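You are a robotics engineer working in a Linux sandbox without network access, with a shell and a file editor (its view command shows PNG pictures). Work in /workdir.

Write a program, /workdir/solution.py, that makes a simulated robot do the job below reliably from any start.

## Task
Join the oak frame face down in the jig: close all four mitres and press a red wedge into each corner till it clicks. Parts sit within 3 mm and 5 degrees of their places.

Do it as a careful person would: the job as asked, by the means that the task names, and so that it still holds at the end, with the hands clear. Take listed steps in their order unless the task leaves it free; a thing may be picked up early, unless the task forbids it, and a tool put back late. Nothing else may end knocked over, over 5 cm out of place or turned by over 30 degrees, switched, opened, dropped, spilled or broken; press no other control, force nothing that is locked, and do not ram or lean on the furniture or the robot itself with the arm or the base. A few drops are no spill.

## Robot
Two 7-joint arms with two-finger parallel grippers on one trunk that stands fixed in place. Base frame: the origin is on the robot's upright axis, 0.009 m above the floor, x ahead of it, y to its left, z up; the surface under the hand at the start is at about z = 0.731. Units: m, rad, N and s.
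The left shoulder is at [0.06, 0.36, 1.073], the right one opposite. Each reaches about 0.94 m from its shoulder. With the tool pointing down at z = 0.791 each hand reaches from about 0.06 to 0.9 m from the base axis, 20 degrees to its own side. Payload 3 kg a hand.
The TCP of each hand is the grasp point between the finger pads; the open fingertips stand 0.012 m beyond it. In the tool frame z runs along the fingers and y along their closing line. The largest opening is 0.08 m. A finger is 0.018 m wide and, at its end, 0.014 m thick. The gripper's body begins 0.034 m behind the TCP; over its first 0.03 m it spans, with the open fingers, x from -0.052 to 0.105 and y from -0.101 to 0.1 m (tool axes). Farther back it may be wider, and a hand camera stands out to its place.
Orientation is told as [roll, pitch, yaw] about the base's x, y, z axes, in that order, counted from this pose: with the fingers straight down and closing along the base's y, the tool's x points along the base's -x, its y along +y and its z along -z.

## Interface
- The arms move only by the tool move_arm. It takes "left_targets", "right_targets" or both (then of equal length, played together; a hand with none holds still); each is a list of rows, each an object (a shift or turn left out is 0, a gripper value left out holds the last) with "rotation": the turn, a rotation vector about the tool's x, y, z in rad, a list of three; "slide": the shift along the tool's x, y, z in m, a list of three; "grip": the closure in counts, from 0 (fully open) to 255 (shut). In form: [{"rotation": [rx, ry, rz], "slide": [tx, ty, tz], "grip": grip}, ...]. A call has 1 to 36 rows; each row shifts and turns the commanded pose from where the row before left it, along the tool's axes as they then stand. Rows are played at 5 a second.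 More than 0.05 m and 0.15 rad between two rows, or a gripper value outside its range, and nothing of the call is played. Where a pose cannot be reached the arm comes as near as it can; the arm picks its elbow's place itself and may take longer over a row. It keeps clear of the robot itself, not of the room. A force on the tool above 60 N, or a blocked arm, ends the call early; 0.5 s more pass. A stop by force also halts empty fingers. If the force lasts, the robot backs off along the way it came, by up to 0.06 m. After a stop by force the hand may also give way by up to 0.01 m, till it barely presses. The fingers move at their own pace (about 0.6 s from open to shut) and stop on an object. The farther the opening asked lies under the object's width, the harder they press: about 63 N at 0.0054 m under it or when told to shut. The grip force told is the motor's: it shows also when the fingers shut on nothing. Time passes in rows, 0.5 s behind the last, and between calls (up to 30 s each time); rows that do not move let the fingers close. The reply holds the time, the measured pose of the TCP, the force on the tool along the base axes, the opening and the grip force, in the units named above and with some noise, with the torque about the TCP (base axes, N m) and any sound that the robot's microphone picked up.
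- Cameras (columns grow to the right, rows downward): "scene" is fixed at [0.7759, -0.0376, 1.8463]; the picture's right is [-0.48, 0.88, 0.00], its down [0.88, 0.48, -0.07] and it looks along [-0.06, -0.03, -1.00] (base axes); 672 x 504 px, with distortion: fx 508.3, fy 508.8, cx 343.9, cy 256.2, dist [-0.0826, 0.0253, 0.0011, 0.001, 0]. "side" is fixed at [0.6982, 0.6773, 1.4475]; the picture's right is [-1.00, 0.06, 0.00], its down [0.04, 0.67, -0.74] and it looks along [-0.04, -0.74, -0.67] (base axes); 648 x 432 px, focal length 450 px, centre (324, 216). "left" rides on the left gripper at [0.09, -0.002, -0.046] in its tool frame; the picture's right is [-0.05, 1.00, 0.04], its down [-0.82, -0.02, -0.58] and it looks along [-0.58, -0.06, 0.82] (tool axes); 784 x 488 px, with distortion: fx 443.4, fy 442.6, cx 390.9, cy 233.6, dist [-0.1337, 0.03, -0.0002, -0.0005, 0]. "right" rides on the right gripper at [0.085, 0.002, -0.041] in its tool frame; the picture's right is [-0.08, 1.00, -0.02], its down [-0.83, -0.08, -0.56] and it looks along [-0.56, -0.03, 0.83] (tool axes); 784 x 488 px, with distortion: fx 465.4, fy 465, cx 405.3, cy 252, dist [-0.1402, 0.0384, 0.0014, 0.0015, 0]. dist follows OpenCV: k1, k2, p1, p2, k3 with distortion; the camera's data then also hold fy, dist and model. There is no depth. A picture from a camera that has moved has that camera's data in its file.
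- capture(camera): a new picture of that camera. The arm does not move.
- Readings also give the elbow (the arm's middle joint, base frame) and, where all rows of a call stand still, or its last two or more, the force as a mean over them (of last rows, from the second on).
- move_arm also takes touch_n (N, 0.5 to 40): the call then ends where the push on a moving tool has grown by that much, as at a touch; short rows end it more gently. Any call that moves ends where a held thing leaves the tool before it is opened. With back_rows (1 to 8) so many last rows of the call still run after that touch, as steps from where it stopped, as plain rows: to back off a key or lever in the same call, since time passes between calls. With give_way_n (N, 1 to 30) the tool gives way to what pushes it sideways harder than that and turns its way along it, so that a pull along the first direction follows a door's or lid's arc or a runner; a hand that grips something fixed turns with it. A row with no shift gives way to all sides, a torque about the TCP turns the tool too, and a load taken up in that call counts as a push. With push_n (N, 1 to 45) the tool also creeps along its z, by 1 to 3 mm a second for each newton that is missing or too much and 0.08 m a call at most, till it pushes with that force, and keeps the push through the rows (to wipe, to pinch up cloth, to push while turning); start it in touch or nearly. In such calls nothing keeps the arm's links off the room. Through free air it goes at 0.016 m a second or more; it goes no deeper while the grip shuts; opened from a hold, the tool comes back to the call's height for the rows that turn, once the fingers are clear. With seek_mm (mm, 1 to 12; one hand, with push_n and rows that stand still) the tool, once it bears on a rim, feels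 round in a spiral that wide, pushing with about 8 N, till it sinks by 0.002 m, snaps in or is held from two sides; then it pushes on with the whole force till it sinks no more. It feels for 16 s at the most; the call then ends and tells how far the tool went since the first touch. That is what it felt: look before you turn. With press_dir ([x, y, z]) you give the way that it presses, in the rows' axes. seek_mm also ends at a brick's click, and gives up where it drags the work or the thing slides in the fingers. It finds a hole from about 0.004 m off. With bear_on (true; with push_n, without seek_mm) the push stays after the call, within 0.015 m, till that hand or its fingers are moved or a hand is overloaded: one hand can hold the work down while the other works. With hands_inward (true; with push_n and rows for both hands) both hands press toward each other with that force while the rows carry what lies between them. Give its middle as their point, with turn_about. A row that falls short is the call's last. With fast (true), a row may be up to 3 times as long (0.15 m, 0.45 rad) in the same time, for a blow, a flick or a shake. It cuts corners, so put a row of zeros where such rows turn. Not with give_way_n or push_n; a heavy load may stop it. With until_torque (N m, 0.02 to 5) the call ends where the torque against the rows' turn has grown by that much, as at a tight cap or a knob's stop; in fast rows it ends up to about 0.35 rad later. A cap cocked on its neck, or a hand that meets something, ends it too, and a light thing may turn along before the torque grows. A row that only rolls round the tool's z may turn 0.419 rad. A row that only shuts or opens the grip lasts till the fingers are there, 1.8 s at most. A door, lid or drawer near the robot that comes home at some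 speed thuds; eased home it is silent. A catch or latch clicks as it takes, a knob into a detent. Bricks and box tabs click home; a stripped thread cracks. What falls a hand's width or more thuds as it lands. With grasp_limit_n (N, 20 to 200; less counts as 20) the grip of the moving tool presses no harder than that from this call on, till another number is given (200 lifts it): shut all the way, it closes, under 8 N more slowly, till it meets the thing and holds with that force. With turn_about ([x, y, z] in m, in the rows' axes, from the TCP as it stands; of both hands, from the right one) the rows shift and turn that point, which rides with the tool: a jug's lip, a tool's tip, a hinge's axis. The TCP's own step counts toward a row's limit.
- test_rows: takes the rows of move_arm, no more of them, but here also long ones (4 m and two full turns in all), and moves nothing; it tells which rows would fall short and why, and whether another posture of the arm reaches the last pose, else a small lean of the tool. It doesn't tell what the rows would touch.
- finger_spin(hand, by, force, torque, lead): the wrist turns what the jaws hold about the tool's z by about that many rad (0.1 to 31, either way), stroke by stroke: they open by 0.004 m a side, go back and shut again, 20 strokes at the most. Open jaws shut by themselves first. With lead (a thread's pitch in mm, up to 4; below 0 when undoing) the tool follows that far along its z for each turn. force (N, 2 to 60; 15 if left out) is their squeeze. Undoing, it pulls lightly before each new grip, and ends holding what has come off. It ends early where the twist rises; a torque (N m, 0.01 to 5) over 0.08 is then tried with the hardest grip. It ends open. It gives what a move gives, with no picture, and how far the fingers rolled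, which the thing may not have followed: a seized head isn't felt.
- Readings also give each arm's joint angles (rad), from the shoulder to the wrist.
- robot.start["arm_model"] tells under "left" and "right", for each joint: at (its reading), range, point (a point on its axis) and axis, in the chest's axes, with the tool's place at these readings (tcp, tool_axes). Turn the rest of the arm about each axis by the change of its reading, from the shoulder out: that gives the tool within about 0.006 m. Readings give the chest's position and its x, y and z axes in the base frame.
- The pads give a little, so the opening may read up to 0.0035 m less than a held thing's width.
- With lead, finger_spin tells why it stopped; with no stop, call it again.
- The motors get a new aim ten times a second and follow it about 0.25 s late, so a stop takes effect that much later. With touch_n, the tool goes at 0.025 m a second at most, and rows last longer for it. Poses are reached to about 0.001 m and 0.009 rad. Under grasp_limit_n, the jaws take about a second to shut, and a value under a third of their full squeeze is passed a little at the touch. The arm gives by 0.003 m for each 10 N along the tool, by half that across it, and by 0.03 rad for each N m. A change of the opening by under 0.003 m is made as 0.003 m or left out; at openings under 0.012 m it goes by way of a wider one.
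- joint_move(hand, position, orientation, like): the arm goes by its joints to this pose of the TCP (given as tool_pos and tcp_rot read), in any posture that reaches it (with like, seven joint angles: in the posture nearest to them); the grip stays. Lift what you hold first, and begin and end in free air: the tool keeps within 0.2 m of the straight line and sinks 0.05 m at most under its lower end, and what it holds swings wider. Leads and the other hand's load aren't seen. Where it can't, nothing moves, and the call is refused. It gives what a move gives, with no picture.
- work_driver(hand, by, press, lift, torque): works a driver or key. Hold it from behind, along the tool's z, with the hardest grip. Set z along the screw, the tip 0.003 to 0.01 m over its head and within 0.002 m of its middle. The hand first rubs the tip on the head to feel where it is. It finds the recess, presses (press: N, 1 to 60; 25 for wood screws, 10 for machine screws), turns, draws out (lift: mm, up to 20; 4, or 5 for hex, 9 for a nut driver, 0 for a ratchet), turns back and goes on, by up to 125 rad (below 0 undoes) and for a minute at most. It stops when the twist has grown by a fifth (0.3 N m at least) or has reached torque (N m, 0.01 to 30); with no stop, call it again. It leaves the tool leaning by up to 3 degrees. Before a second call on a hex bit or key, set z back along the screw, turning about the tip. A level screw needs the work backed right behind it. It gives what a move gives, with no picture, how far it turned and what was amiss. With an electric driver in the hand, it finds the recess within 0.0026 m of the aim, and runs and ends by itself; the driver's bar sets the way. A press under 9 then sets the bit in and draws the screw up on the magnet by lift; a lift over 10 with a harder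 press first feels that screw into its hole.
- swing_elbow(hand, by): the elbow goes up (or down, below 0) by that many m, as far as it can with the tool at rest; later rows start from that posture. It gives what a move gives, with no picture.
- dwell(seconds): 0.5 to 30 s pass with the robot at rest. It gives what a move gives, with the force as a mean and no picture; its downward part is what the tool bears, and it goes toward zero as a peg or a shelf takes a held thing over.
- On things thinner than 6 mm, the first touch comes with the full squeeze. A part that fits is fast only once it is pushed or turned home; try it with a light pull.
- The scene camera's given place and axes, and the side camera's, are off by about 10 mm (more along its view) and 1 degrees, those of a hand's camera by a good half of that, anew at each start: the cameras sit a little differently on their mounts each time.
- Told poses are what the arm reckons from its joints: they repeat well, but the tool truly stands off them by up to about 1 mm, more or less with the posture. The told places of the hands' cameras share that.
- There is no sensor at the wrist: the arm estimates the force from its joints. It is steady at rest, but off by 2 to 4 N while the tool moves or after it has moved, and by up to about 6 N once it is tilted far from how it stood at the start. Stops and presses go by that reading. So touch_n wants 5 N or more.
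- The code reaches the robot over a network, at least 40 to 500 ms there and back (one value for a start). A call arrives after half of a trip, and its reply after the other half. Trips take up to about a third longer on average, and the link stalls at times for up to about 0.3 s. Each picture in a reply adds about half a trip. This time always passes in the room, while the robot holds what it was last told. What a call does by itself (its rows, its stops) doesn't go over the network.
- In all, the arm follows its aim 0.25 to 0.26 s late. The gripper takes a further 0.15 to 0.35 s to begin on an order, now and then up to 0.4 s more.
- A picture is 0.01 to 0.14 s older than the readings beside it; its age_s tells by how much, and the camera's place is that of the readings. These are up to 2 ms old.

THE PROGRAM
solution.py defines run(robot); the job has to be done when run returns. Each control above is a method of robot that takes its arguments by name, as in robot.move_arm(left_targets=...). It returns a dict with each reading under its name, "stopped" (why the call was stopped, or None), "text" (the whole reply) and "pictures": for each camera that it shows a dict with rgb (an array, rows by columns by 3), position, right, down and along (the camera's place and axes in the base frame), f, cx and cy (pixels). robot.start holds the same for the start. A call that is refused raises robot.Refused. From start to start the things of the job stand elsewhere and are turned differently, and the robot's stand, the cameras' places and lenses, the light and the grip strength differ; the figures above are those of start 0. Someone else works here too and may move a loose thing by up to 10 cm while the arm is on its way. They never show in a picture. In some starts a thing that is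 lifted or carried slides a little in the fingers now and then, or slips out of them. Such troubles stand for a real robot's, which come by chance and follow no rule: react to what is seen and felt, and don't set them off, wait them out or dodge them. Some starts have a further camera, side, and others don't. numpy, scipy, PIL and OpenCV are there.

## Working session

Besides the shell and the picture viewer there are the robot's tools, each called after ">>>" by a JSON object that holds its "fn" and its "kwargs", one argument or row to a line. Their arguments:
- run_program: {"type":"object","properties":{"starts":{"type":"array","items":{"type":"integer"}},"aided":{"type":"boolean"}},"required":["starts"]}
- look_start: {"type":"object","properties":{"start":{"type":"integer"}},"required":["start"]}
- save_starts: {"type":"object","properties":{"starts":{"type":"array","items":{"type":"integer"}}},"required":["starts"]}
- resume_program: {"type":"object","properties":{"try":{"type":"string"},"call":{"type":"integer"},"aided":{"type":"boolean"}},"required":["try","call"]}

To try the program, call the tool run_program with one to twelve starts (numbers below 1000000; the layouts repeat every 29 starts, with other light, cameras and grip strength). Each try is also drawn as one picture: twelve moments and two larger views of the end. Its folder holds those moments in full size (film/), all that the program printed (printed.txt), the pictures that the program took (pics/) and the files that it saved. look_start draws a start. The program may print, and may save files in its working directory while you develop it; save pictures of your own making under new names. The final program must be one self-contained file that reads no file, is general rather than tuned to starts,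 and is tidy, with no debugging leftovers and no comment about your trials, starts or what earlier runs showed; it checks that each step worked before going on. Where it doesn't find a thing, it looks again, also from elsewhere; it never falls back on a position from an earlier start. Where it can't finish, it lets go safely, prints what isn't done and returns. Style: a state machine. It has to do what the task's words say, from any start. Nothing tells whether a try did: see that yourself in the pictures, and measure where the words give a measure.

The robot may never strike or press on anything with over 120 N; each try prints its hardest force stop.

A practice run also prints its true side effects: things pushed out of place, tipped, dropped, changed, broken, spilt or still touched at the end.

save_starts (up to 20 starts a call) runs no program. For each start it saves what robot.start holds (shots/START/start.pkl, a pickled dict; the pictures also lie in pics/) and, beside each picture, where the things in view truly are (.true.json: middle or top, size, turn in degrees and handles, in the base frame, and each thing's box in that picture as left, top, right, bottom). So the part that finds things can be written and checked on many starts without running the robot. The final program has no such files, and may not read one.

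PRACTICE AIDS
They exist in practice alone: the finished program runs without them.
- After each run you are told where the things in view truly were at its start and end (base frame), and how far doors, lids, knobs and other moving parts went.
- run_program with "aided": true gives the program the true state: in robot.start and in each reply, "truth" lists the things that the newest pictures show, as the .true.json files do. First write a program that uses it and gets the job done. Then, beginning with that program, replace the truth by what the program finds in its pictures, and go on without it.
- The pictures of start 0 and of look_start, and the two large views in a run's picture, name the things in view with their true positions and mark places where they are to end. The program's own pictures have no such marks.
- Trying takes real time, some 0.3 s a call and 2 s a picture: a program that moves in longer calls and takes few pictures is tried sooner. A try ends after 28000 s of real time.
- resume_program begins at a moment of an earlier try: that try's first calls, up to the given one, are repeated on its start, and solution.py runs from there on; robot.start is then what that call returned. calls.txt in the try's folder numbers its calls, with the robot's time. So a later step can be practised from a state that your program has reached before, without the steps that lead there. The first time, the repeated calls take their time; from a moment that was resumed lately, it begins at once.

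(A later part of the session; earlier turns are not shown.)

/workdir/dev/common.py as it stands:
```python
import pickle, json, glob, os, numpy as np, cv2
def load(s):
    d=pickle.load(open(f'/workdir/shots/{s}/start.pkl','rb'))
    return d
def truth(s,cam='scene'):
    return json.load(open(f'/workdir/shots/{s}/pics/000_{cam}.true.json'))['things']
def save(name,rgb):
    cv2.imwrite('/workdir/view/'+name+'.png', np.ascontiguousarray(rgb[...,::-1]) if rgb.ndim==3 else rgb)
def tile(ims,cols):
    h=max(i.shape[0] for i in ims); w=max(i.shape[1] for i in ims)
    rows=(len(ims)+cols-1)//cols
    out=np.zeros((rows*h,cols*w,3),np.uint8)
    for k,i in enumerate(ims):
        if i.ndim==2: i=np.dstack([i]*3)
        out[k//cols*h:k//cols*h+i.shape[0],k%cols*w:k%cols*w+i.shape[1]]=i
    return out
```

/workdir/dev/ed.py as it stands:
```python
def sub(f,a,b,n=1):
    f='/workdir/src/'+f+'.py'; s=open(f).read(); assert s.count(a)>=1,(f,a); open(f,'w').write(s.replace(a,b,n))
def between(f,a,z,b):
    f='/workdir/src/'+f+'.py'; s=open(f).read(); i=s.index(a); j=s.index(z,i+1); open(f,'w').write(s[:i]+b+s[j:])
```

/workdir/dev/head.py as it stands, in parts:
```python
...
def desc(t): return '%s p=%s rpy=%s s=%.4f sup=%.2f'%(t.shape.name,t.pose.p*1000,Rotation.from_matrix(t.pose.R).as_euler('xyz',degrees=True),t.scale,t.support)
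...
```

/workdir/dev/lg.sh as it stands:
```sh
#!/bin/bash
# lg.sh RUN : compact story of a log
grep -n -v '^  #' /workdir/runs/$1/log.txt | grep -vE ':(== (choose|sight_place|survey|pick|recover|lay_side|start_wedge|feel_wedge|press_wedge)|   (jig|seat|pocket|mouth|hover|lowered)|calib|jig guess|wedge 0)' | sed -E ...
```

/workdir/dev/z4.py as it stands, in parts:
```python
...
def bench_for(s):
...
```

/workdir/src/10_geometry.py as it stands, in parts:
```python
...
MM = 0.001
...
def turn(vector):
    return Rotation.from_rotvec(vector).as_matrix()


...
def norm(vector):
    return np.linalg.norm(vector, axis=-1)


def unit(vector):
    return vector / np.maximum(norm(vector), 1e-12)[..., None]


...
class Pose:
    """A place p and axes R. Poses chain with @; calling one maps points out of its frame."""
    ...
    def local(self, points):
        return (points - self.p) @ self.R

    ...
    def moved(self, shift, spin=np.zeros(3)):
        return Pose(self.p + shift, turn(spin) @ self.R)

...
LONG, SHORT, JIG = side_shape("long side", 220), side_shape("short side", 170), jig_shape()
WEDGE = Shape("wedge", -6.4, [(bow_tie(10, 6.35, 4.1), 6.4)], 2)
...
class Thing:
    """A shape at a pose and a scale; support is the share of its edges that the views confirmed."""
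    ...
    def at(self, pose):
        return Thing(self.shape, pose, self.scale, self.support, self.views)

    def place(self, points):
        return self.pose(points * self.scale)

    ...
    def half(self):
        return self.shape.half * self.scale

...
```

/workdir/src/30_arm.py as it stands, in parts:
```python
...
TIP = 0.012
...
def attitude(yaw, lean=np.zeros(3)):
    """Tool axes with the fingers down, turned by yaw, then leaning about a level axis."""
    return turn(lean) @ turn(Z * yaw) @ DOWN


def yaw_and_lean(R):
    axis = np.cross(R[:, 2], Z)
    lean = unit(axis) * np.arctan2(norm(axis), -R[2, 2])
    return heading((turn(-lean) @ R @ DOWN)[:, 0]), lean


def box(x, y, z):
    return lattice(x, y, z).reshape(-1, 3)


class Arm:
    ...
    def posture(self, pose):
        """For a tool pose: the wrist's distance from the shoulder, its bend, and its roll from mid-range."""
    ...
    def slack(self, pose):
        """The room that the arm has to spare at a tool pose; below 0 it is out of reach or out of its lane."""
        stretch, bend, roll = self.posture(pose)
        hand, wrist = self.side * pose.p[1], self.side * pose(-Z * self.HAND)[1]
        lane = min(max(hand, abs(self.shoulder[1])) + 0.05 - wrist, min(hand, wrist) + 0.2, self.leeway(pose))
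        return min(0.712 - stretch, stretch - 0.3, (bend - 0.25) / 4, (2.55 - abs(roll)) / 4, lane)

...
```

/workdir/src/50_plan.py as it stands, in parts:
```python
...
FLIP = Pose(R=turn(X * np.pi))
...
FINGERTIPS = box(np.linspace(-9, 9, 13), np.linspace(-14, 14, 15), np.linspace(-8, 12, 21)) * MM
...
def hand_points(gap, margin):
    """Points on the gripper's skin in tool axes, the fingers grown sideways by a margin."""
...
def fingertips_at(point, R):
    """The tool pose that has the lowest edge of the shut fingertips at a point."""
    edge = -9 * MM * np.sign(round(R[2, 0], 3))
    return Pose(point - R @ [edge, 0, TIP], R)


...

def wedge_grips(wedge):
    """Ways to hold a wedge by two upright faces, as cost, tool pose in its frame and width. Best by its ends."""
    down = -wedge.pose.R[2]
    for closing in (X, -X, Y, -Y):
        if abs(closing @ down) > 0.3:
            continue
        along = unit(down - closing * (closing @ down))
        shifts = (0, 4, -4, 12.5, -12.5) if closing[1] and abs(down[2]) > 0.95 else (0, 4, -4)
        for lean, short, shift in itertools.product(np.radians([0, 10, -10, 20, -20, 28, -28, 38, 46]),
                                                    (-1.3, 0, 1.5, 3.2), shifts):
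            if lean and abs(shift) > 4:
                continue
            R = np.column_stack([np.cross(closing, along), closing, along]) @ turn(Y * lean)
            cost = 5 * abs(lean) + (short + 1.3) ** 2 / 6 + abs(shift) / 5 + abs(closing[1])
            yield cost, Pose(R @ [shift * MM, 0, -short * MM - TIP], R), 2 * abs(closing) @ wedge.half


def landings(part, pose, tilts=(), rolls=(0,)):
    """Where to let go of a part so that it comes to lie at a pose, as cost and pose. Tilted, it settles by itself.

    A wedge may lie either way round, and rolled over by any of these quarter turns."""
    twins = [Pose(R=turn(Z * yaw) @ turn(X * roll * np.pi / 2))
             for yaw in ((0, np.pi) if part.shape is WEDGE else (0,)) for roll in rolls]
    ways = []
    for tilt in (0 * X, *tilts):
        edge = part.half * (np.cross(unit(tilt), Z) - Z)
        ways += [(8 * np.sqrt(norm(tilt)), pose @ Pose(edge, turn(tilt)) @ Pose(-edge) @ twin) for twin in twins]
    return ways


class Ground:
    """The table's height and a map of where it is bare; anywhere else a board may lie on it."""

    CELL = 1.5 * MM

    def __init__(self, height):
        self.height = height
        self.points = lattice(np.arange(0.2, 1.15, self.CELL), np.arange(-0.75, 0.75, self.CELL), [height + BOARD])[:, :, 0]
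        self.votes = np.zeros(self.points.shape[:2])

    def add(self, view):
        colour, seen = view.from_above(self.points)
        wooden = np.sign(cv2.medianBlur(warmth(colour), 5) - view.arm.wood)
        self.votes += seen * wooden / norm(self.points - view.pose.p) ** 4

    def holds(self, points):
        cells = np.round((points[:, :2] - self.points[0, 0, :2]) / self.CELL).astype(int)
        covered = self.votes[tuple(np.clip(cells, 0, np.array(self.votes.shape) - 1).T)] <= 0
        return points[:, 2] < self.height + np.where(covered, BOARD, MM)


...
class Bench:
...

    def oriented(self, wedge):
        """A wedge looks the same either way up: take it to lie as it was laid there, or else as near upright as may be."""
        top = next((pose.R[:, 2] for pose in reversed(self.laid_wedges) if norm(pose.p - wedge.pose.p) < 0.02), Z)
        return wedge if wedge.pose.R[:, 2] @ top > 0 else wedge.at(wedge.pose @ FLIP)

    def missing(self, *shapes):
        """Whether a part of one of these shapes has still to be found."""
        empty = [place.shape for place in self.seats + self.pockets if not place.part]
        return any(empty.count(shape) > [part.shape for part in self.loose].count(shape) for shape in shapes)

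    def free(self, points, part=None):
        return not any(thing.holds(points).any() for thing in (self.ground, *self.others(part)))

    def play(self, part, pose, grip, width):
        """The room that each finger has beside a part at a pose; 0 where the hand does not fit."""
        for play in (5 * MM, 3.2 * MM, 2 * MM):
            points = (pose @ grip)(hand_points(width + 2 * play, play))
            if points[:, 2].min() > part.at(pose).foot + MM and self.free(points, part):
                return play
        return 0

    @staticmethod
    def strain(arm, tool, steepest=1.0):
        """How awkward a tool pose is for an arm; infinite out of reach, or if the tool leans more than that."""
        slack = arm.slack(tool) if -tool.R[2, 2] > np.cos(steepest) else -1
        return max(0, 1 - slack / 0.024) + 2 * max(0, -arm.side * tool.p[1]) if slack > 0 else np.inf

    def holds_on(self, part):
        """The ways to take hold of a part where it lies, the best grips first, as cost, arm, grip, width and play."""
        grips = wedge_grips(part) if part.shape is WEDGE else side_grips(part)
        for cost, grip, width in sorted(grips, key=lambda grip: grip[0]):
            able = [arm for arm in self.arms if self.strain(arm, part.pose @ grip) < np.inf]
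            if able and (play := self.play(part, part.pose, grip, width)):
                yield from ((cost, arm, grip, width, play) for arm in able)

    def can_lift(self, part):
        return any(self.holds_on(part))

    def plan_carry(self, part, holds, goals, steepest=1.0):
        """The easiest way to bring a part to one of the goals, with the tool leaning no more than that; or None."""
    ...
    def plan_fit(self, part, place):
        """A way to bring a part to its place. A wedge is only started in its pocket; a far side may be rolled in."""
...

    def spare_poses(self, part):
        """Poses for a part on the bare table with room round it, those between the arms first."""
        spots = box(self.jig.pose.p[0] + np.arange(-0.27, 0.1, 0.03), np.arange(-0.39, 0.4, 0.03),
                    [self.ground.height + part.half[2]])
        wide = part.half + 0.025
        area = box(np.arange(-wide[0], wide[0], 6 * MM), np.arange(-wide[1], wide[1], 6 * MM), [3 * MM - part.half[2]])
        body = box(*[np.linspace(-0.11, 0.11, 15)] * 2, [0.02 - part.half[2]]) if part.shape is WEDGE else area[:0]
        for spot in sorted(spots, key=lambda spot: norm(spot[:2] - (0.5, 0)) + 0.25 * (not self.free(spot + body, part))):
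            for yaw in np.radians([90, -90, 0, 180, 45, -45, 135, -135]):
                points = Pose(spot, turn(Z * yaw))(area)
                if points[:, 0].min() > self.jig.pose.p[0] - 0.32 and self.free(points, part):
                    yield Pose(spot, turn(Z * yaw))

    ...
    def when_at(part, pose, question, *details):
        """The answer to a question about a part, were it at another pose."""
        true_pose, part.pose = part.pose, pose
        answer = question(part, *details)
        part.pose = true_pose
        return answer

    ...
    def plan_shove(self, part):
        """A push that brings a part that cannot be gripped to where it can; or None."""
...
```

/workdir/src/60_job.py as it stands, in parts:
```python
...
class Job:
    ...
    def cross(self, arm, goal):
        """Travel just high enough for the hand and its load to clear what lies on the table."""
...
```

```bash
cd /workdir && dev/lg.sh 018_start0 200 | head -50; cat dev/head.py dev/tail.py
```

```text
1:== find_jig
8:== calibrate
74:== fit_jig
102: adopt short side p=[923.4 -417.6 751.1 ] rpy=[0. -0. -88.8] sup=0.7 err [0.5 0.4 0.1 0.2]
109: adopt long side p=[792.6 -420.7 752.1] rpy=[-0. -0. -168.5] sup=0.8 err [-0.4 0.2 1.2 0.5]
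116: adopt long side p=[845.5 -284.1 752.1] rpy=[0. 0. -21.0] sup=0.7 err [0.5 -0.1 1.2 -0.1]
132: adopt short side p=[704.4 183.0 751.0] rpy=[-0. -0. 0.0] sup=0.7 err [-0.6 0. 0. 0. ]
140: adopt wedge p=[742.5 107.1 746.3] rpy=[0. 0. 89.4] sup=0.6 err [-0.4 0.2 0.3 -0.6]
148: adopt wedge p=[793.5 203.5 746.0] rpy=[0. 0. 130.3] sup=0.5 err [-0.4 0.6 0.1 0.3]
156: adopt wedge p=[769.6 314.6 746.7] rpy=[0. -0. 169.8] sup=0.6 err [-0.4 0.6 0.7 -1.1]
164: adopt wedge p=[795.0 290.3 745.8] rpy=[0. 0. 149.1] sup=0.7 err [0. 0.4 -0.2 0.2]
168: plan right short side p=[704.4 183.0 751.0] rpy=[-0. -0. 0.0] sup=0.7 grip [-31.6 -3.3 14.0] [0. -16.0 0. ] [37.3 37.3] short side p=[0. 0. 0.] rpy=[0. 0. 0.] sup=0.7
198: held 0.6 [-0.3 -0.2 -0.7] [-0.0 -0.2 -0.1] err [0.5 -0.2 -0. -0.3]
204: pushed [-0.1 -1.7 0.0] 2.410979329993554
220: plan right long side p=[792.6 -420.7 752.1] rpy=[-0. -0. -168.5] sup=0.8 grip [45.2 -3.3 12. ] [0. -0. 0.] [37.3 37.3] long side p=[0. 0. 0.] rpy=[0. 0. 0.] sup=0.8
239: held 0.7 [0.0 0.1 -0.1] [-0.0 -0.0 0.3] err [-0.5 -0.3 -0.9 0.4]
245: pushed [-0.2 -1.6 -0.2] 2.410979329993152
260: plan right long side p=[845.5 -284.1 752.1] rpy=[0. 0. -21.0] sup=0.7 grip [-28.2 -3.3 12. ] [0. -0. 0.] [37.3 37.3] long side p=[0. 0. 0.] rpy=[0. 0. 0.] sup=0.7
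277: held 0.6 [0.1 -0.2 -0.7] [-0.0 -0.1 -0.4] err [-0.2 -0.1 0.1 -0.8]
283: pushed [-0.0 -1.6 0.4] 2.510979329994
297:!! no short side is in sight and within reach
328: adopt wedge p=[793.8 203.5 746.1] rpy=[-0. 0. 129.9] sup=0.7 err [-0.2 0.6 0.2 -0.1]
336: adopt wedge p=[742.9 107.4 745.8] rpy=[-0. 0. 90.5] sup=0.7 err [-0. 0.5 -0.2 0.5]
352: adopt short side p=[923.6 -417.5 751.1] rpy=[0. -0. -88.8] sup=0.7 err [0.6 -0.5 0.1 0.1]
370: adopt wedge p=[769.5 314.6 746.7 ] rpy=[0. -0. 171.0] sup=0.7 err [-0.4 0.6 0.7 0. ]
378: adopt wedge p=[794.9 290.2 745.7] rpy=[0. 0. 149.0] sup=0.7 err [-0.1 0.2 -0.3 0.1]
380:!! no short side is in sight and within reach
416: adopt wedge p=[793.8 203.6 746.8] rpy=[-0. 0. 129.6] sup=0.6 err [-0.2 0.7 0.9 -0.3]
424: adopt wedge p=[742.7 107.3 746.5] rpy=[-0. -0. 90.3] sup=0.7 err [-0.3 0.4 0.6 0.4]
440: adopt short side p=[923.5 -417.4 751.3] rpy=[0. -0. -88.8] sup=0.7 err [0.5 -0.5 0.4 0.2]
460: adopt wedge p=[794.9 290.2 746.5] rpy=[0. 0. 149.2] sup=0.6 err [-0.1 0.2 0.5 0.3]
468: adopt wedge p=[769.3 314.5 746.0] rpy=[0. 0. 170.5] sup=0.7 err [-0.6 0.5 0. -0.5]
470:== shove
484: nudged [-0.6 -0.2 0.3] [-27.1 14.9 0. ]
497: adopt short side p=[901.7 -410.1 751.7] rpy=[0. -0. -83.4] sup=0.8 err [-0.3 -0.1 0.8 -0.4]
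499:== shove
507: nudged [-0.5 -0.0 1.4] [-56.5 -6.5 0. ]
521: adopt short side p=[848.8 -416.9 751.0] rpy=[0. 0. -83.3] sup=0.7 err [-0.2 0.1 0. -0.3]
525: plan right short side p=[848.8 -416.9 751.0] rpy=[0. 0. -83.3] sup=0.7 grip [0. -3.3 12. ] [0. -0. 0.] [37.3 37.3] short side p=[0. 0. 0.] rpy=[0. 0. 0.] sup=0.7
543: held 0.7 [0.1 0.3 -0.4 ] [-0.0 -0.2 0.0] err [-0.4 -0.1 -0.3 -0.3]
549: pushed [0.5 -1.6 0.0] 2.410979329993454
576: plan right wedge p=[742.7 107.3 746.5] rpy=[-0. -0. 90.3] sup=0.7 grip [0. 0.8 14.0] [-20. -0. 0.] [28.8 28.8] wedge p=[0. -0. 2.5] rpy=[0. 0. 180.] sup=0.7
603: heldw err [-0.5 0.3 0.1 0.3]
619: proud 1.2 wood -0.7
638: plan left wedge p=[769.3 314.5 746.0] rpy=[0. 0. 170.5] sup=0.7 grip [0. -4. 10.7] [-0. -0. 0.] [28.8 28.8] wedge p=[0. 0. 2.5] rpy=[0. 0. 180.] sup=0.7
655: heldw err [1.1 -0.2 -1. 0.1]
668: proud 0.9 wood -0.5
682: plan left wedge p=[794.9 290.2 746.5] rpy=[0. 0. 149.2] sup=0.6 grip [0. 0. 10.7] [-0. -0. 0.] [28.8 28.8] wedge p=[-0. 0. 2.5] rpy=[0. 0. 180.] sup=0.6
701: heldw err [0.4 -0.3 0.2 0.2]
714: proud 0.0 wood -0.7
import pickle, time
np.set_printoptions(suppress=True,linewidth=220,precision=2)
_LOG=open('log.txt','w')
def log(*a): print(*a,file=_LOG,flush=True)
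def desc(t): return '%s p=%s rpy=%s s=%.4f sup=%.2f'%(t.shape.name,t.pose.p*1000,Rotation.from_matrix(t.pose.R).as_euler('xyz',degrees=True),t.scale,t.support)
def from_truth(t,scale):
    n=t['name']; yaw=np.radians(t['yaw'])
    if 'jig' in n: return Thing(JIG,Pose(np.array(t['centre'])+[0,0,.001],turn(Z*yaw)),scale)
    if 'wedge' in n: return Thing(WEDGE,Pose(t['centre'],turn(Z*(yaw+np.pi/4))),scale)
    if 'oak' in n: return Thing(LONG if 'long' in n else SHORT,Pose(t['centre'],turn(Z*yaw)),scale)
class Spy:
    def __init__(s,r): s.r=r; s.start=r.start; s.Refused=r.Refused; s.pics=[]; s.n=0; s.last=r.start; s.truth=r.start.get('truth')
    def __getattr__(s,k):
        f=getattr(s.r,k)
        def call(**kw):
            d=f(**kw); s.n+=1
            if 'truth' in d: s.truth=d['truth']
            if k=='capture':
                s.pics.append(dict(n=s.n,cam=kw['camera'],pic=d['pictures'][kw['camera']],truth=d.get('truth'),read={a:b for a,b in s.last.items() if a not in('pictures','truth','arm_model')}))
                log('  #%d capture %s -> pic %d'%(s.n,kw['camera'],len(s.pics)-1))
            elif 't' in d:
                s.last=d
                h='left' if 'left_targets' in kw or kw.get('hand')=='left' else 'right'
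                ex={a:b for a,b in d.items() if (a not in s.r.start or a=='heard') and 'allow' not in a and 'mean' not in a and a!='truth' and 'stopped' not in a}
                log('  #%d t=%.1f %s %s'%(s.n,d['t'],k[:4],h[0]),len(kw.get(h+'_targets',())),{a:b for a,b in kw.items() if 'targets' not in a and k!='joint_move'} or '','p',np.array(d[h+'_tool_pos'])*1000,'r',np.degrees(d[h+'_tcp_rot']),'F',d.get(h+'_mean force',d[h+'_contact_force']),'E',np.round(np.array(d[h+'_elbow'])*1000),'gap %.1f %.0fN'%(d[h+'_finger_gap']*1000,d[h+'_finger_force']),(d['stopped'] or '').replace('the force on the tool changed by as much as was asked; the commanded pose now lies on the row\'s line, as far along as the tool got','TOUCH'),ex or '')
            else: log('  #%d'%s.n,k,d.get('text'))
            return d
        return call
    def dump(s,**extra): pickle.dump(dict(pics=s.pics,**extra),open('log.pkl','wb'))

def terr(f,R=np.eye(3)):
    tr=SPY.truth
    if not tr: return ''
    T=[t for t in (from_truth(u,f.scale) for u in tr) if t and t.shape is f.shape]
    if not T: return ''
    t=min(T,key=lambda t:norm(t.pose.p-f.pose.p)); sym=2*np.pi if 'side' in f.shape.name else np.pi
    return 'err %s'%np.r_[(f.pose.p-t.pose.p)@R*1000,np.degrees((heading(f.pose.R[:,0])-heading(t.pose.R[:,0])+sym/2)%sym-sym/2)].round(1)
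def run(robot):
    global SPY
    SPY=Spy(robot); t0=time.time(); c0=time.process_time()
    try:
        job=Job(SPY); job.run()
    finally:
        print('calls %d pics %d t=%.0f real %.0f cpu %.0f'%(SPY.n,len(SPY.pics),SPY.last['t'],time.time()-t0,time.process_time()-c0))
        SPY.dump(**{a.name:(a.correction.p,a.correction.R,job.table,a.wood) for a in job.arms})
```

```bash
cd /workdir && cat dev/lib.py; ls shots | tr '\n' ' '; python - <<'E'
import cv2,glob,numpy as np
ims=[]
for s in (3,6,8,12,13,19):
    f=glob.glob(f'shots/{s}/pics/*scene.png')[0]; im=cv2.imread(f); cv2.putText(im,str(s),(10,30),0,1,(0,0,255),2); ims.append(cv2.resize(im,(560,420)))
cv2.imwrite('view/p.png',np.vstack([np.hstack(ims[:3]),np.hstack(ims[3:])]))
E
```

```text
import glob
from common import *
np.set_printoptions(suppress=True,linewidth=200,precision=2)
for _f in sorted(glob.glob('/workdir/src/[0-9]*.py')): exec(compile(open(_f).read(),_f,'exec'))
def draw(view,things,zoom=2,crop=None,col=(0,255,255)):
    im=cv2.resize(np.clip(view.rgb,0,255).astype(np.uint8),None,fx=zoom,fy=zoom,interpolation=cv2.INTER_CUBIC)
    for t in things:
        P=t.place(t.shape.points)
        sight=P+t.shape.outward@t.pose.R.T*.3*MM
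        sight=sight+np.geomspace(.7*MM,.06,20)[:,None,None]*unit(view.pose.p-P)
        uv=(view.project(P[~t.holds(sight).any(0)])+.5)*zoom-.5
        for u in uv: cv2.circle(im,tuple(np.round(u*16).astype(int)),14,col,-1,cv2.LINE_AA,4)
    if crop is not None:
        c=(view.project(crop[0])*zoom).astype(int); r=crop[1]
        im=cv2.getRectSubPix(im,(2*r,2*r),(float(c[0]),float(c[1])))
    return im
def desc(t): return '%s p=%s rpy=%s s=%.4f sup=%.2f'%(t.shape.name,t.pose.p*1000,Rotation.from_matrix(t.pose.R).as_euler('xyz',degrees=True),t.scale,t.support)
def from_truth(t,scale):
    n=t['name']; yaw=np.radians(t['yaw'])
    if 'jig' in n: return Thing(JIG,Pose(np.array(t['centre'])+[0,0,.001],turn(Z*yaw)),scale)
    if 'wedge' in n: return Thing(WEDGE,Pose(t['centre'],turn(Z*(yaw+np.pi/4))),scale)
    if 'oak' in n: return Thing(LONG if 'long' in n else SHORT,Pose(t['centre'],turn(Z*yaw)),scale)
0 1 10 1000 1001 1002 1003 1004 1005 11 12 13 14 15 16 17 18 19 2 20 21 22 23 24 25 26 27 28 29 3 32 35 37 4 5 500000 500001 500002 58 6 61 64 66 7 8 9 999990 999991 999992 
```

View /workdir/view/p.png

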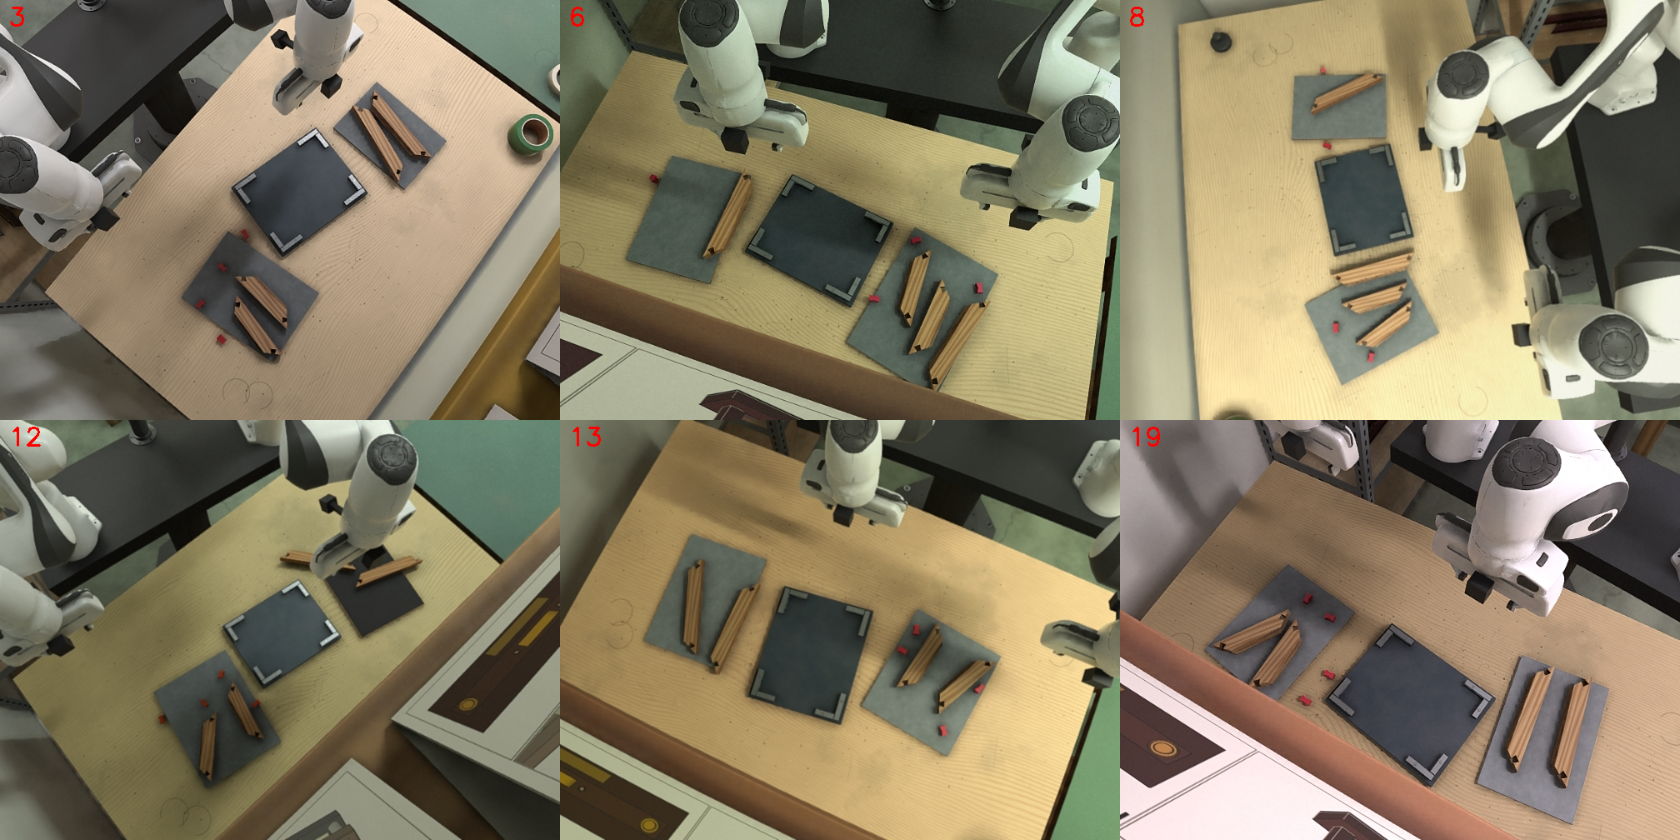

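```bash
cd /workdir && cp -r src bak/src_018 && cd dev && python - <<'E'
from ed import *
between('50_plan','def wedge_grips','class Ground','''def wedge_grips(wedge):
    """Ways to hold a wedge by two upright faces, as cost, tool pose in its frame and width. Best by its ends."""
    down = -wedge.pose.R[2]
    for closing in (X, -X, Y, -Y, Z, -Z):
        if abs(closing @ down) > 0.3:
            continue
        along = unit(down - closing * (closing @ down))
        shifts = (0, 4, -4, 12.5, -12.5) if closing[1] and abs(down[2]) > 0.95 else (0, 4, -4)
        for lean, short, shift in itertools.product(np.radians([0, 10, -10, 20, -20, 28, -28, 38, 46]),
                                                    (-1.3, 0, 1.5, 3.2), shifts):
            if lean and abs(shift) > 4:
                continue
            R = np.column_stack([np.cross(closing, along), closing, along]) @ turn(Y * lean)
            cost = 5 * abs(lean) + (short + 1.3) ** 2 / 6 + abs(shift) / 5 + 1 - abs(closing[0])
            yield cost, Pose(R @ [shift * MM, 0, -short * MM - TIP], R), 2 * abs(closing) @ wedge.half


def landings(part, pose, tilts=()):
    """Where to let go of a part so that it comes to lie at a pose, as cost and pose. Tilted, it settles by itself."""
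    twins = [Pose(R=turn(Z * yaw)) for yaw in ((0, np.pi) if part.shape is WEDGE else (0,))]
    up, ways = pose.R[2].round(), []
    for tilt in (0 * X, *(tilt for tilt in tilts if not tilt @ up)):
        edge = part.half * (np.cross(unit(tilt), up) - up)
        ways += [(8 * np.sqrt(norm(tilt)), pose @ Pose(edge, turn(tilt)) @ Pose(-edge) @ twin) for twin in twins]
    return ways


''')
sub('50_plan','LEANS = ','''ON_EDGE = [turn(axis * np.pi / 2) for axis in (X, -X, Y, -Y)]
WAYS_UP = [np.eye(3)], ON_EDGE, [FLIP.R]  # how a wedge may lie: upright, a quarter turn from it, a half turn
LEANS = ''')
between('50_plan','    def oriented','    def missing','''    def oriented(self, wedge):
        """A wedge looks the same either way up: take it to lie as it was laid there, or else the way that is handiest."""
        handiest = Z - 0.2 * unit(wedge.pose.p)
        top = next((pose.R[:, 2] for pose in reversed(self.laid_wedges) if norm(pose.p - wedge.pose.p) < 0.02), handiest)
        return wedge if wedge.pose.R[:, 2] @ top > 0 else wedge.at(wedge.pose @ FLIP)

''')
between('50_plan','    def spare_poses','    @staticmethod\n    def when_at','''    def spare_poses(self, part, count=32):
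        """Poses on the bare table with room round them for a part, those between the arms first."""
        spots = box(self.jig.pose.p[0] + np.arange(-0.27, 0.1, 0.03), np.arange(-0.39, 0.4, 0.03), [self.ground.height])
        wide = np.maximum(part.half + 0.025, 0.045)
        area = box(np.arange(-wide[0], wide[0], 6 * MM), np.arange(-wide[1], wide[1], 6 * MM), [3 * MM])
        body = box(*[np.linspace(-0.11, 0.11, 15)] * 2, [0.02]) if part.shape is WEDGE else area[:0]
        spots = sorted(spots, key=lambda spot: norm(spot[:2] - (0.5, 0)) + 0.25 * (not self.free(spot + body, part)))
        poses = (Pose(spot, turn(Z * yaw)) for spot in spots for yaw in np.radians([90, -90, 0, 180, 45, -45, 135, -135]))
        roomy = (pose for pose in poses if pose(area)[:, 0].min() > self.jig.pose.p[0] - 0.3 and self.free(pose(area), part))
        return list(itertools.islice(roomy, count))

    def plan_aside(self, part, place):
        """A way to lay a part on the bare table such that it can go on to a place."""
        if part.shape is WEDGE:
            return self.plan_righting(part, WAYS_UP)
        holds = list(self.holds_on(part))
        for spot in self.spare_poses(part) if holds else ():
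            pose = spot.moved(Z * part.half[2])
            plan = self.plan_carry(part, holds, landings(part, pose))
            if plan and (place.shape is not part.shape or self.when_at(part, pose, self.plan_fit, place)):
                return plan
        return None

    def plan_righting(self, wedge, ways_up):
        """A way to lay a wedge on the bare table: upright, or else such that it can be tipped nearer to upright."""
        holds = list(self.holds_on(wedge))
        spots = self.spare_poses(wedge) if holds else ()
        tilts = [axis * tilt for axis in (X, -X, Y, -Y) for tilt in (0.2, 0.4)]
        for rank, attitudes in enumerate(ways_up):
            for spot, R in itertools.product(spots, [R for R in attitudes if R[2] @ wedge.pose.R[2] > -0.3]):
                pose = spot @ Pose(Z * (abs(R[2]) @ wedge.half), R)
                plan = self.plan_carry(wedge, holds, landings(wedge, pose, () if abs(R[2, 0]) > 0.5 else tilts))
                if plan and (rank == 0 or self.when_at(wedge, pose, self.plan_righting, ways_up[:rank])):
                    return plan
        return None

''')
E
cat > z6.py <<'E'
from z4 import *
rng=np.random.default_rng(int(sys.argv[1]))
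def settle(w,goal,h):
    R=goal.R; k=abs(R[2]).argmax(); u=R[:,k]*np.sign(R[2,k]); return Pose([*goal.p[:2],h+w.half[k]],turn(unit(np.cross(u,Z))*np.arccos(min(1,u[2])))@R)
for s in map(int,sys.argv[2:]):
    b=bench_for(s); b.loose=[]
    for seat in b.seats: seat.part=Thing(seat.shape,seat.pose(b.jig),b.jig.scale); seat.home=True
    n=0
    while n<8:
        R=turn(Z*rng.uniform(0,7))@[np.eye(3),*ON_EDGE,FLIP.R][rng.integers(6)]
        w=Thing(WEDGE,Pose(b.jig.pose([*rng.uniform(-.19,.19,2),0]),R),b.jig.scale)
        for h in (b.ground.height+.0005,b.ground.height+.0095,b.jig.pose.p[2]):
            w.pose.p[2]+=h-w.foot
            if b.free(w.edges+Z*MM) and not b.free(np.array([[*w.pose.p[:2],h-.002]])): break
        else: continue
        n+=1; b.loose=[w]; out=[s,b.jig.pose.local(w.pose.p).round(3)*1000,R[2].round()]; t=time.time()
        for k in range(5):
            if w.pose.R[2,2]>.7 and b.plan_fit(w,b.pockets[n%4]): out.append('FIT'); break
            d=b.plan_aside(w,b.pockets[0])
            if not d:
                r=b.plan_shove(w); out.append(('shove',b.can_lift(w),r and round(norm(r[1].p-r[2].p),3))); break
            out+=[d.goal.R[2].round(1),d.goal.p[:2]]; w.pose=settle(w,d.goal,b.ground.height)
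        print(*out,'%.1fs'%(time.time()-t),flush=True); b.loose=[]
E
timeout 550 python z6.py 0 3 6 12 13
```

```text
3 [-174. -184.    5.] [-1.  0.  0.] [-0.2 -0.   1. ] [ 0.44 -0.  ] FIT 0.2s
3 [157.  41.  -8.] [0. 1. 0.] [ 0.   0.9 -0.4] [ 0.44 -0.  ] [-0.   0.4  0.9] [0.44 0.  ] FIT 1.8s
3 [165. 120.  -4.] [-1.  0.  0.] [-1.  0.  0.] [0.44 0.  ] [-0.4 -0.   0.9] [0.44 0.  ] FIT 1.5s
3 [ 136. -177.   -4.] [-1.  0.  0.] [-1.  0.  0.] [0.44 0.  ] [-0.4 -0.   0.9] [0.44 0.  ] FIT 0.8s
3 [138.  16.   7.] [ 0.  0. -1.] [ 0. -0. -1.] [0.44 0.  ] [ 0.  -0.9 -0.4] [ 0.44 -0.  ] [ 0.  -0.4  0.9] [0.44 0.  ] FIT 6.6s
3 [ -29. -179.   -8.] [0. 1. 0.] ('shove', False, np.float64(0.031)) 0.8s
3 [189. 183.  -4.] [1. 0. 0.] [0.4 0.  0.9] [0.44 0.  ] FIT 0.2s
3 [148. 165.  -8.] [ 0. -1.  0.] [ 0. -1.  0.] [0.44 0.  ] [ 0.  -0.4  0.9] [0.44 0.  ] FIT 2.7s
6 [-41. 148.  -3.] [-1.  0.  0.] [-1.  0.  0.] [0.38 0.  ] [-0.4 -0.   0.9] [0.37 0.  ] FIT 1.7s
6 [  47. -158.   -7.] [ 0. -1.  0.] [ 0. -1.  0.] [0.38 0.  ] [ 0.  -0.4  0.9] [0.37 0.  ] FIT 2.5s
6 [-99. 143.  -7.] [ 0. -1.  0.] [ 0. -1.  0.] [0.38 0.  ] [ 0.  -0.4  0.9] [0.37 0.  ] FIT 2.1s
6 [ -62. -133.   -3.] [1. 0. 0.] [1. 0. 0.] [0.38 0.  ] [0.4 0.  0.9] [0.37 0.  ] FIT 1.8s
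6 [-102. -170.   -7.] [ 0.  0. -1.] [ 0.  -0.9 -0.4] [ 0.38 -0.  ] [ 0.  -0.4  0.9] [0.37 0.  ] FIT 3.0s
6 [-115. -156.   -3.] [1. 0. 0.] [0.4 0.  0.9] [ 0.38 -0.  ] FIT 0.2s
6 [  65. -114.   -7.] [ 0.  0. -1.] ('shove', False, np.float64(0.044)) 15.9s
6 [ -51. -150.   -7.] [0. 1. 0.] [-0.   0.4  0.9] [0.37 0.  ] FIT 0.2s
12 [-23. 173.  -3.] [1. 0. 0.] [1. 0. 0.] [0.44 0.  ] [0.4 0.  0.9] [0.44 0.  ] FIT 0.9s
12 [-15.  98.  10.] [-1.  0.  0.] ('shove', False, np.float64(0.064)) 15.0s
12 [ 80. 164.  -7.] [0. 1. 0.] [0. 1. 0.] [0.44 0.  ] [-0.   0.4  0.9] [0.44 0.  ] FIT 0.8s
12 [ 87. 162.  -3.] [1. 0. 0.] [0.4 0.  0.9] [ 0.44 -0.  ] FIT 0.2s
12 [138. 183.  -7.] [ 0.  0. -1.] [ 0.  -0.9 -0.4] [0.44 0.  ] [ 0.  -0.4  0.9] [0.44 0.  ] FIT 2.9s
12 [-133.  180.   -7.] [0. 0. 1.] FIT 0.0s
12 [  -8. -102.    6.] [ 0. -1.  0.] [ 0. -1.  0.] [0.44 0.  ] [ 0.  -0.4  0.9] [0.44 0.  ] FIT 2.4s
12 [161. -89.  -3.] [1. 0. 0.] [1. 0. 0.] [0.44 0.  ] [0.4 0.  0.9] [0.44 0.  ] FIT 1.9s
13 [ 164. -175.   -4.] [-1.  0.  0.] [-0.4 -0.   0.9] [0.51 0.03] FIT 0.4s
13 [  43. -179.    1.] [ 0. -1.  0.] [ 0.  -0.4  0.9] [0.51 0.03] FIT 0.2s
13 [-165.  130.   -8.] [0. 0. 1.] ('shove', False, None) 29.8s
13 [-26. 177.  -4.] [-1.  0.  0.] [-1.  0.  0.] [0.51 0.03] [-0.4 -0.   0.9] [0.51 0.03] FIT 1.1s
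13 [174. -50.  -8.] [0. 1. 0.] [0.  0.4 0.9] [0.51 0.03] FIT 0.2s
13 [ 132. -135.   -8.] [0. 1. 0.] [0.  0.4 0.9] [0.51 0.03] FIT 0.2s
13 [ 156. -174.   -4.] [-1.  0.  0.] [-1.  0.  0.] [0.51 0.03] [-0.4 -0.   0.9] [0.51 0.03] FIT 2.5s
13 [ 125. -186.   -4.] [1. 0. 0.] [1. 0. 0.] [0.51 0.03] [0.4 0.  0.9] [0.51 0.03] FIT 1.6s
```

```bash
cd /workdir/dev && cat > z7.py <<'E'
from z4 import *
for s in (0,29,58):
    b=bench_for(s); far=max(b.loose,key=lambda p:p.pose.p[0]); print(s,desc(far),desc(b.jig))
b=bench_for(0); far=max(b.loose,key=lambda p:p.pose.p[0]); b.loose=[p for p in b.loose if p.shape is not LONG]
p0=far.pose
for dx in (0,0.003,0.01):
    far.pose=p0.moved(X*dx)
    t=time.time(); r=b.plan_shove(far); print(dx,time.time()-t,r and (r[0].name,r[1].p*1000,r[2].p*1000,np.degrees(yaw_and_lean(r[1].R)[0]),np.degrees(yaw_and_lean(r[1].R)[1]),r[0].slack(r[1]),r[0].posture(r[1])))
far.pose=p0; arm=b.arms[1]
for yaw in (0,np.pi):
  for lean in np.radians([-48,-36,-28,-20,0,20,28,36,42,48]):
    inside=fingertips_at(far.pose.p+Z*0.004,attitude(yaw)@turn(Y*lean)); back=.128; way=-X
    for step in 0.064 / 2 ** np.arange(10): back += step if far.holds(inside(FINGERTIPS) - way * back).any() else -step
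    pose=inside.moved(-way*(back+.004)); print(yaw,np.degrees(lean).round(),back.round(3),np.round(arm.posture(pose),3),round(arm.slack(pose),3),b.free(pose(hand_points(0,2*MM)),far))
E
python z7.py
```

```text
0 short side p=[ 923. -418.  751.] rpy=[  0.   0. -89.] s=0.9462 sup=0.00 jig p=[735. -61. 745.] rpy=[  0.   0. 152.] s=0.9462 sup=0.00
29 short side p=[ 923. -418.  751.] rpy=[  0.   0. -89.] s=0.9462 sup=0.00 jig p=[735. -62. 745.] rpy=[  0.   0. 152.] s=0.9462 sup=0.00
58 short side p=[ 923. -418.  751.] rpy=[  0.   0. -89.] s=0.9462 sup=0.00 jig p=[735. -61. 745.] rpy=[  0.   0. 152.] s=0.9462 sup=0.00
0 17.119346618652344 ('right', array([ 946.86, -391.41,  769.88]), array([ 921.34, -377.27,  769.88]), np.float64(151.00000000000003), array([-23.27, -41.98,   0.  ]), np.float64(-0.004806460544328983), (np.float64(0.716806460544329), np.float64(0.3688187265897264), np.float64(0.9773062908450285)))
0.003 19.143084049224854 None
0.01 17.634538888931274 None
0 -48.0 0.017 [0.71 0.04 0.21] -0.052 False
0 -36.0 0.015 [ 0.72  0.37 -0.62] -0.004 True
0 -28.0 0.014 [ 0.73  0.6  -0.68] -0.017 True
0 -20.0 0.013 [ 0.75  0.73 -0.7 ] -0.034 True
0 0.0 0.02 [ 0.81  0.94 -0.72] -0.095 True
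0 20.0 0.028 [ 0.88  1.   -0.73] -0.172 True
0 28.0 0.023 [ 0.91  0.98 -0.73] -0.2 True
0 36.0 0.019 [ 0.94  0.95 -0.73] -0.23 True
0 42.0 0.017 [ 0.96  0.91 -0.73] -0.253 True
0 48.0 0.016 [ 0.99  0.86 -0.73] -0.275 True
3.141592653589793 -48.0 0.016 [0.99 0.86 2.41] -0.275 False
3.141592653589793 -36.0 0.019 [0.94 0.95 2.41] -0.23 True
3.141592653589793 -28.0 0.023 [0.91 0.98 2.41] -0.2 True
3.141592653589793 -20.0 0.028 [0.88 1.   2.41] -0.172 True
3.141592653589793 0.0 0.02 [0.81 0.94 2.42] -0.095 True
3.141592653589793 20.0 0.013 [0.75 0.73 2.44] -0.034 True
3.141592653589793 28.0 0.014 [0.73 0.6  2.46] -0.017 True
3.141592653589793 36.0 0.015 [0.72 0.37 2.52] -0.004 True
3.141592653589793 42.0 0.016 [0.71 0.19 2.65] -0.024 True
3.141592653589793 48.0 0.017 [ 0.71  0.04 -2.93] -0.096 True
```

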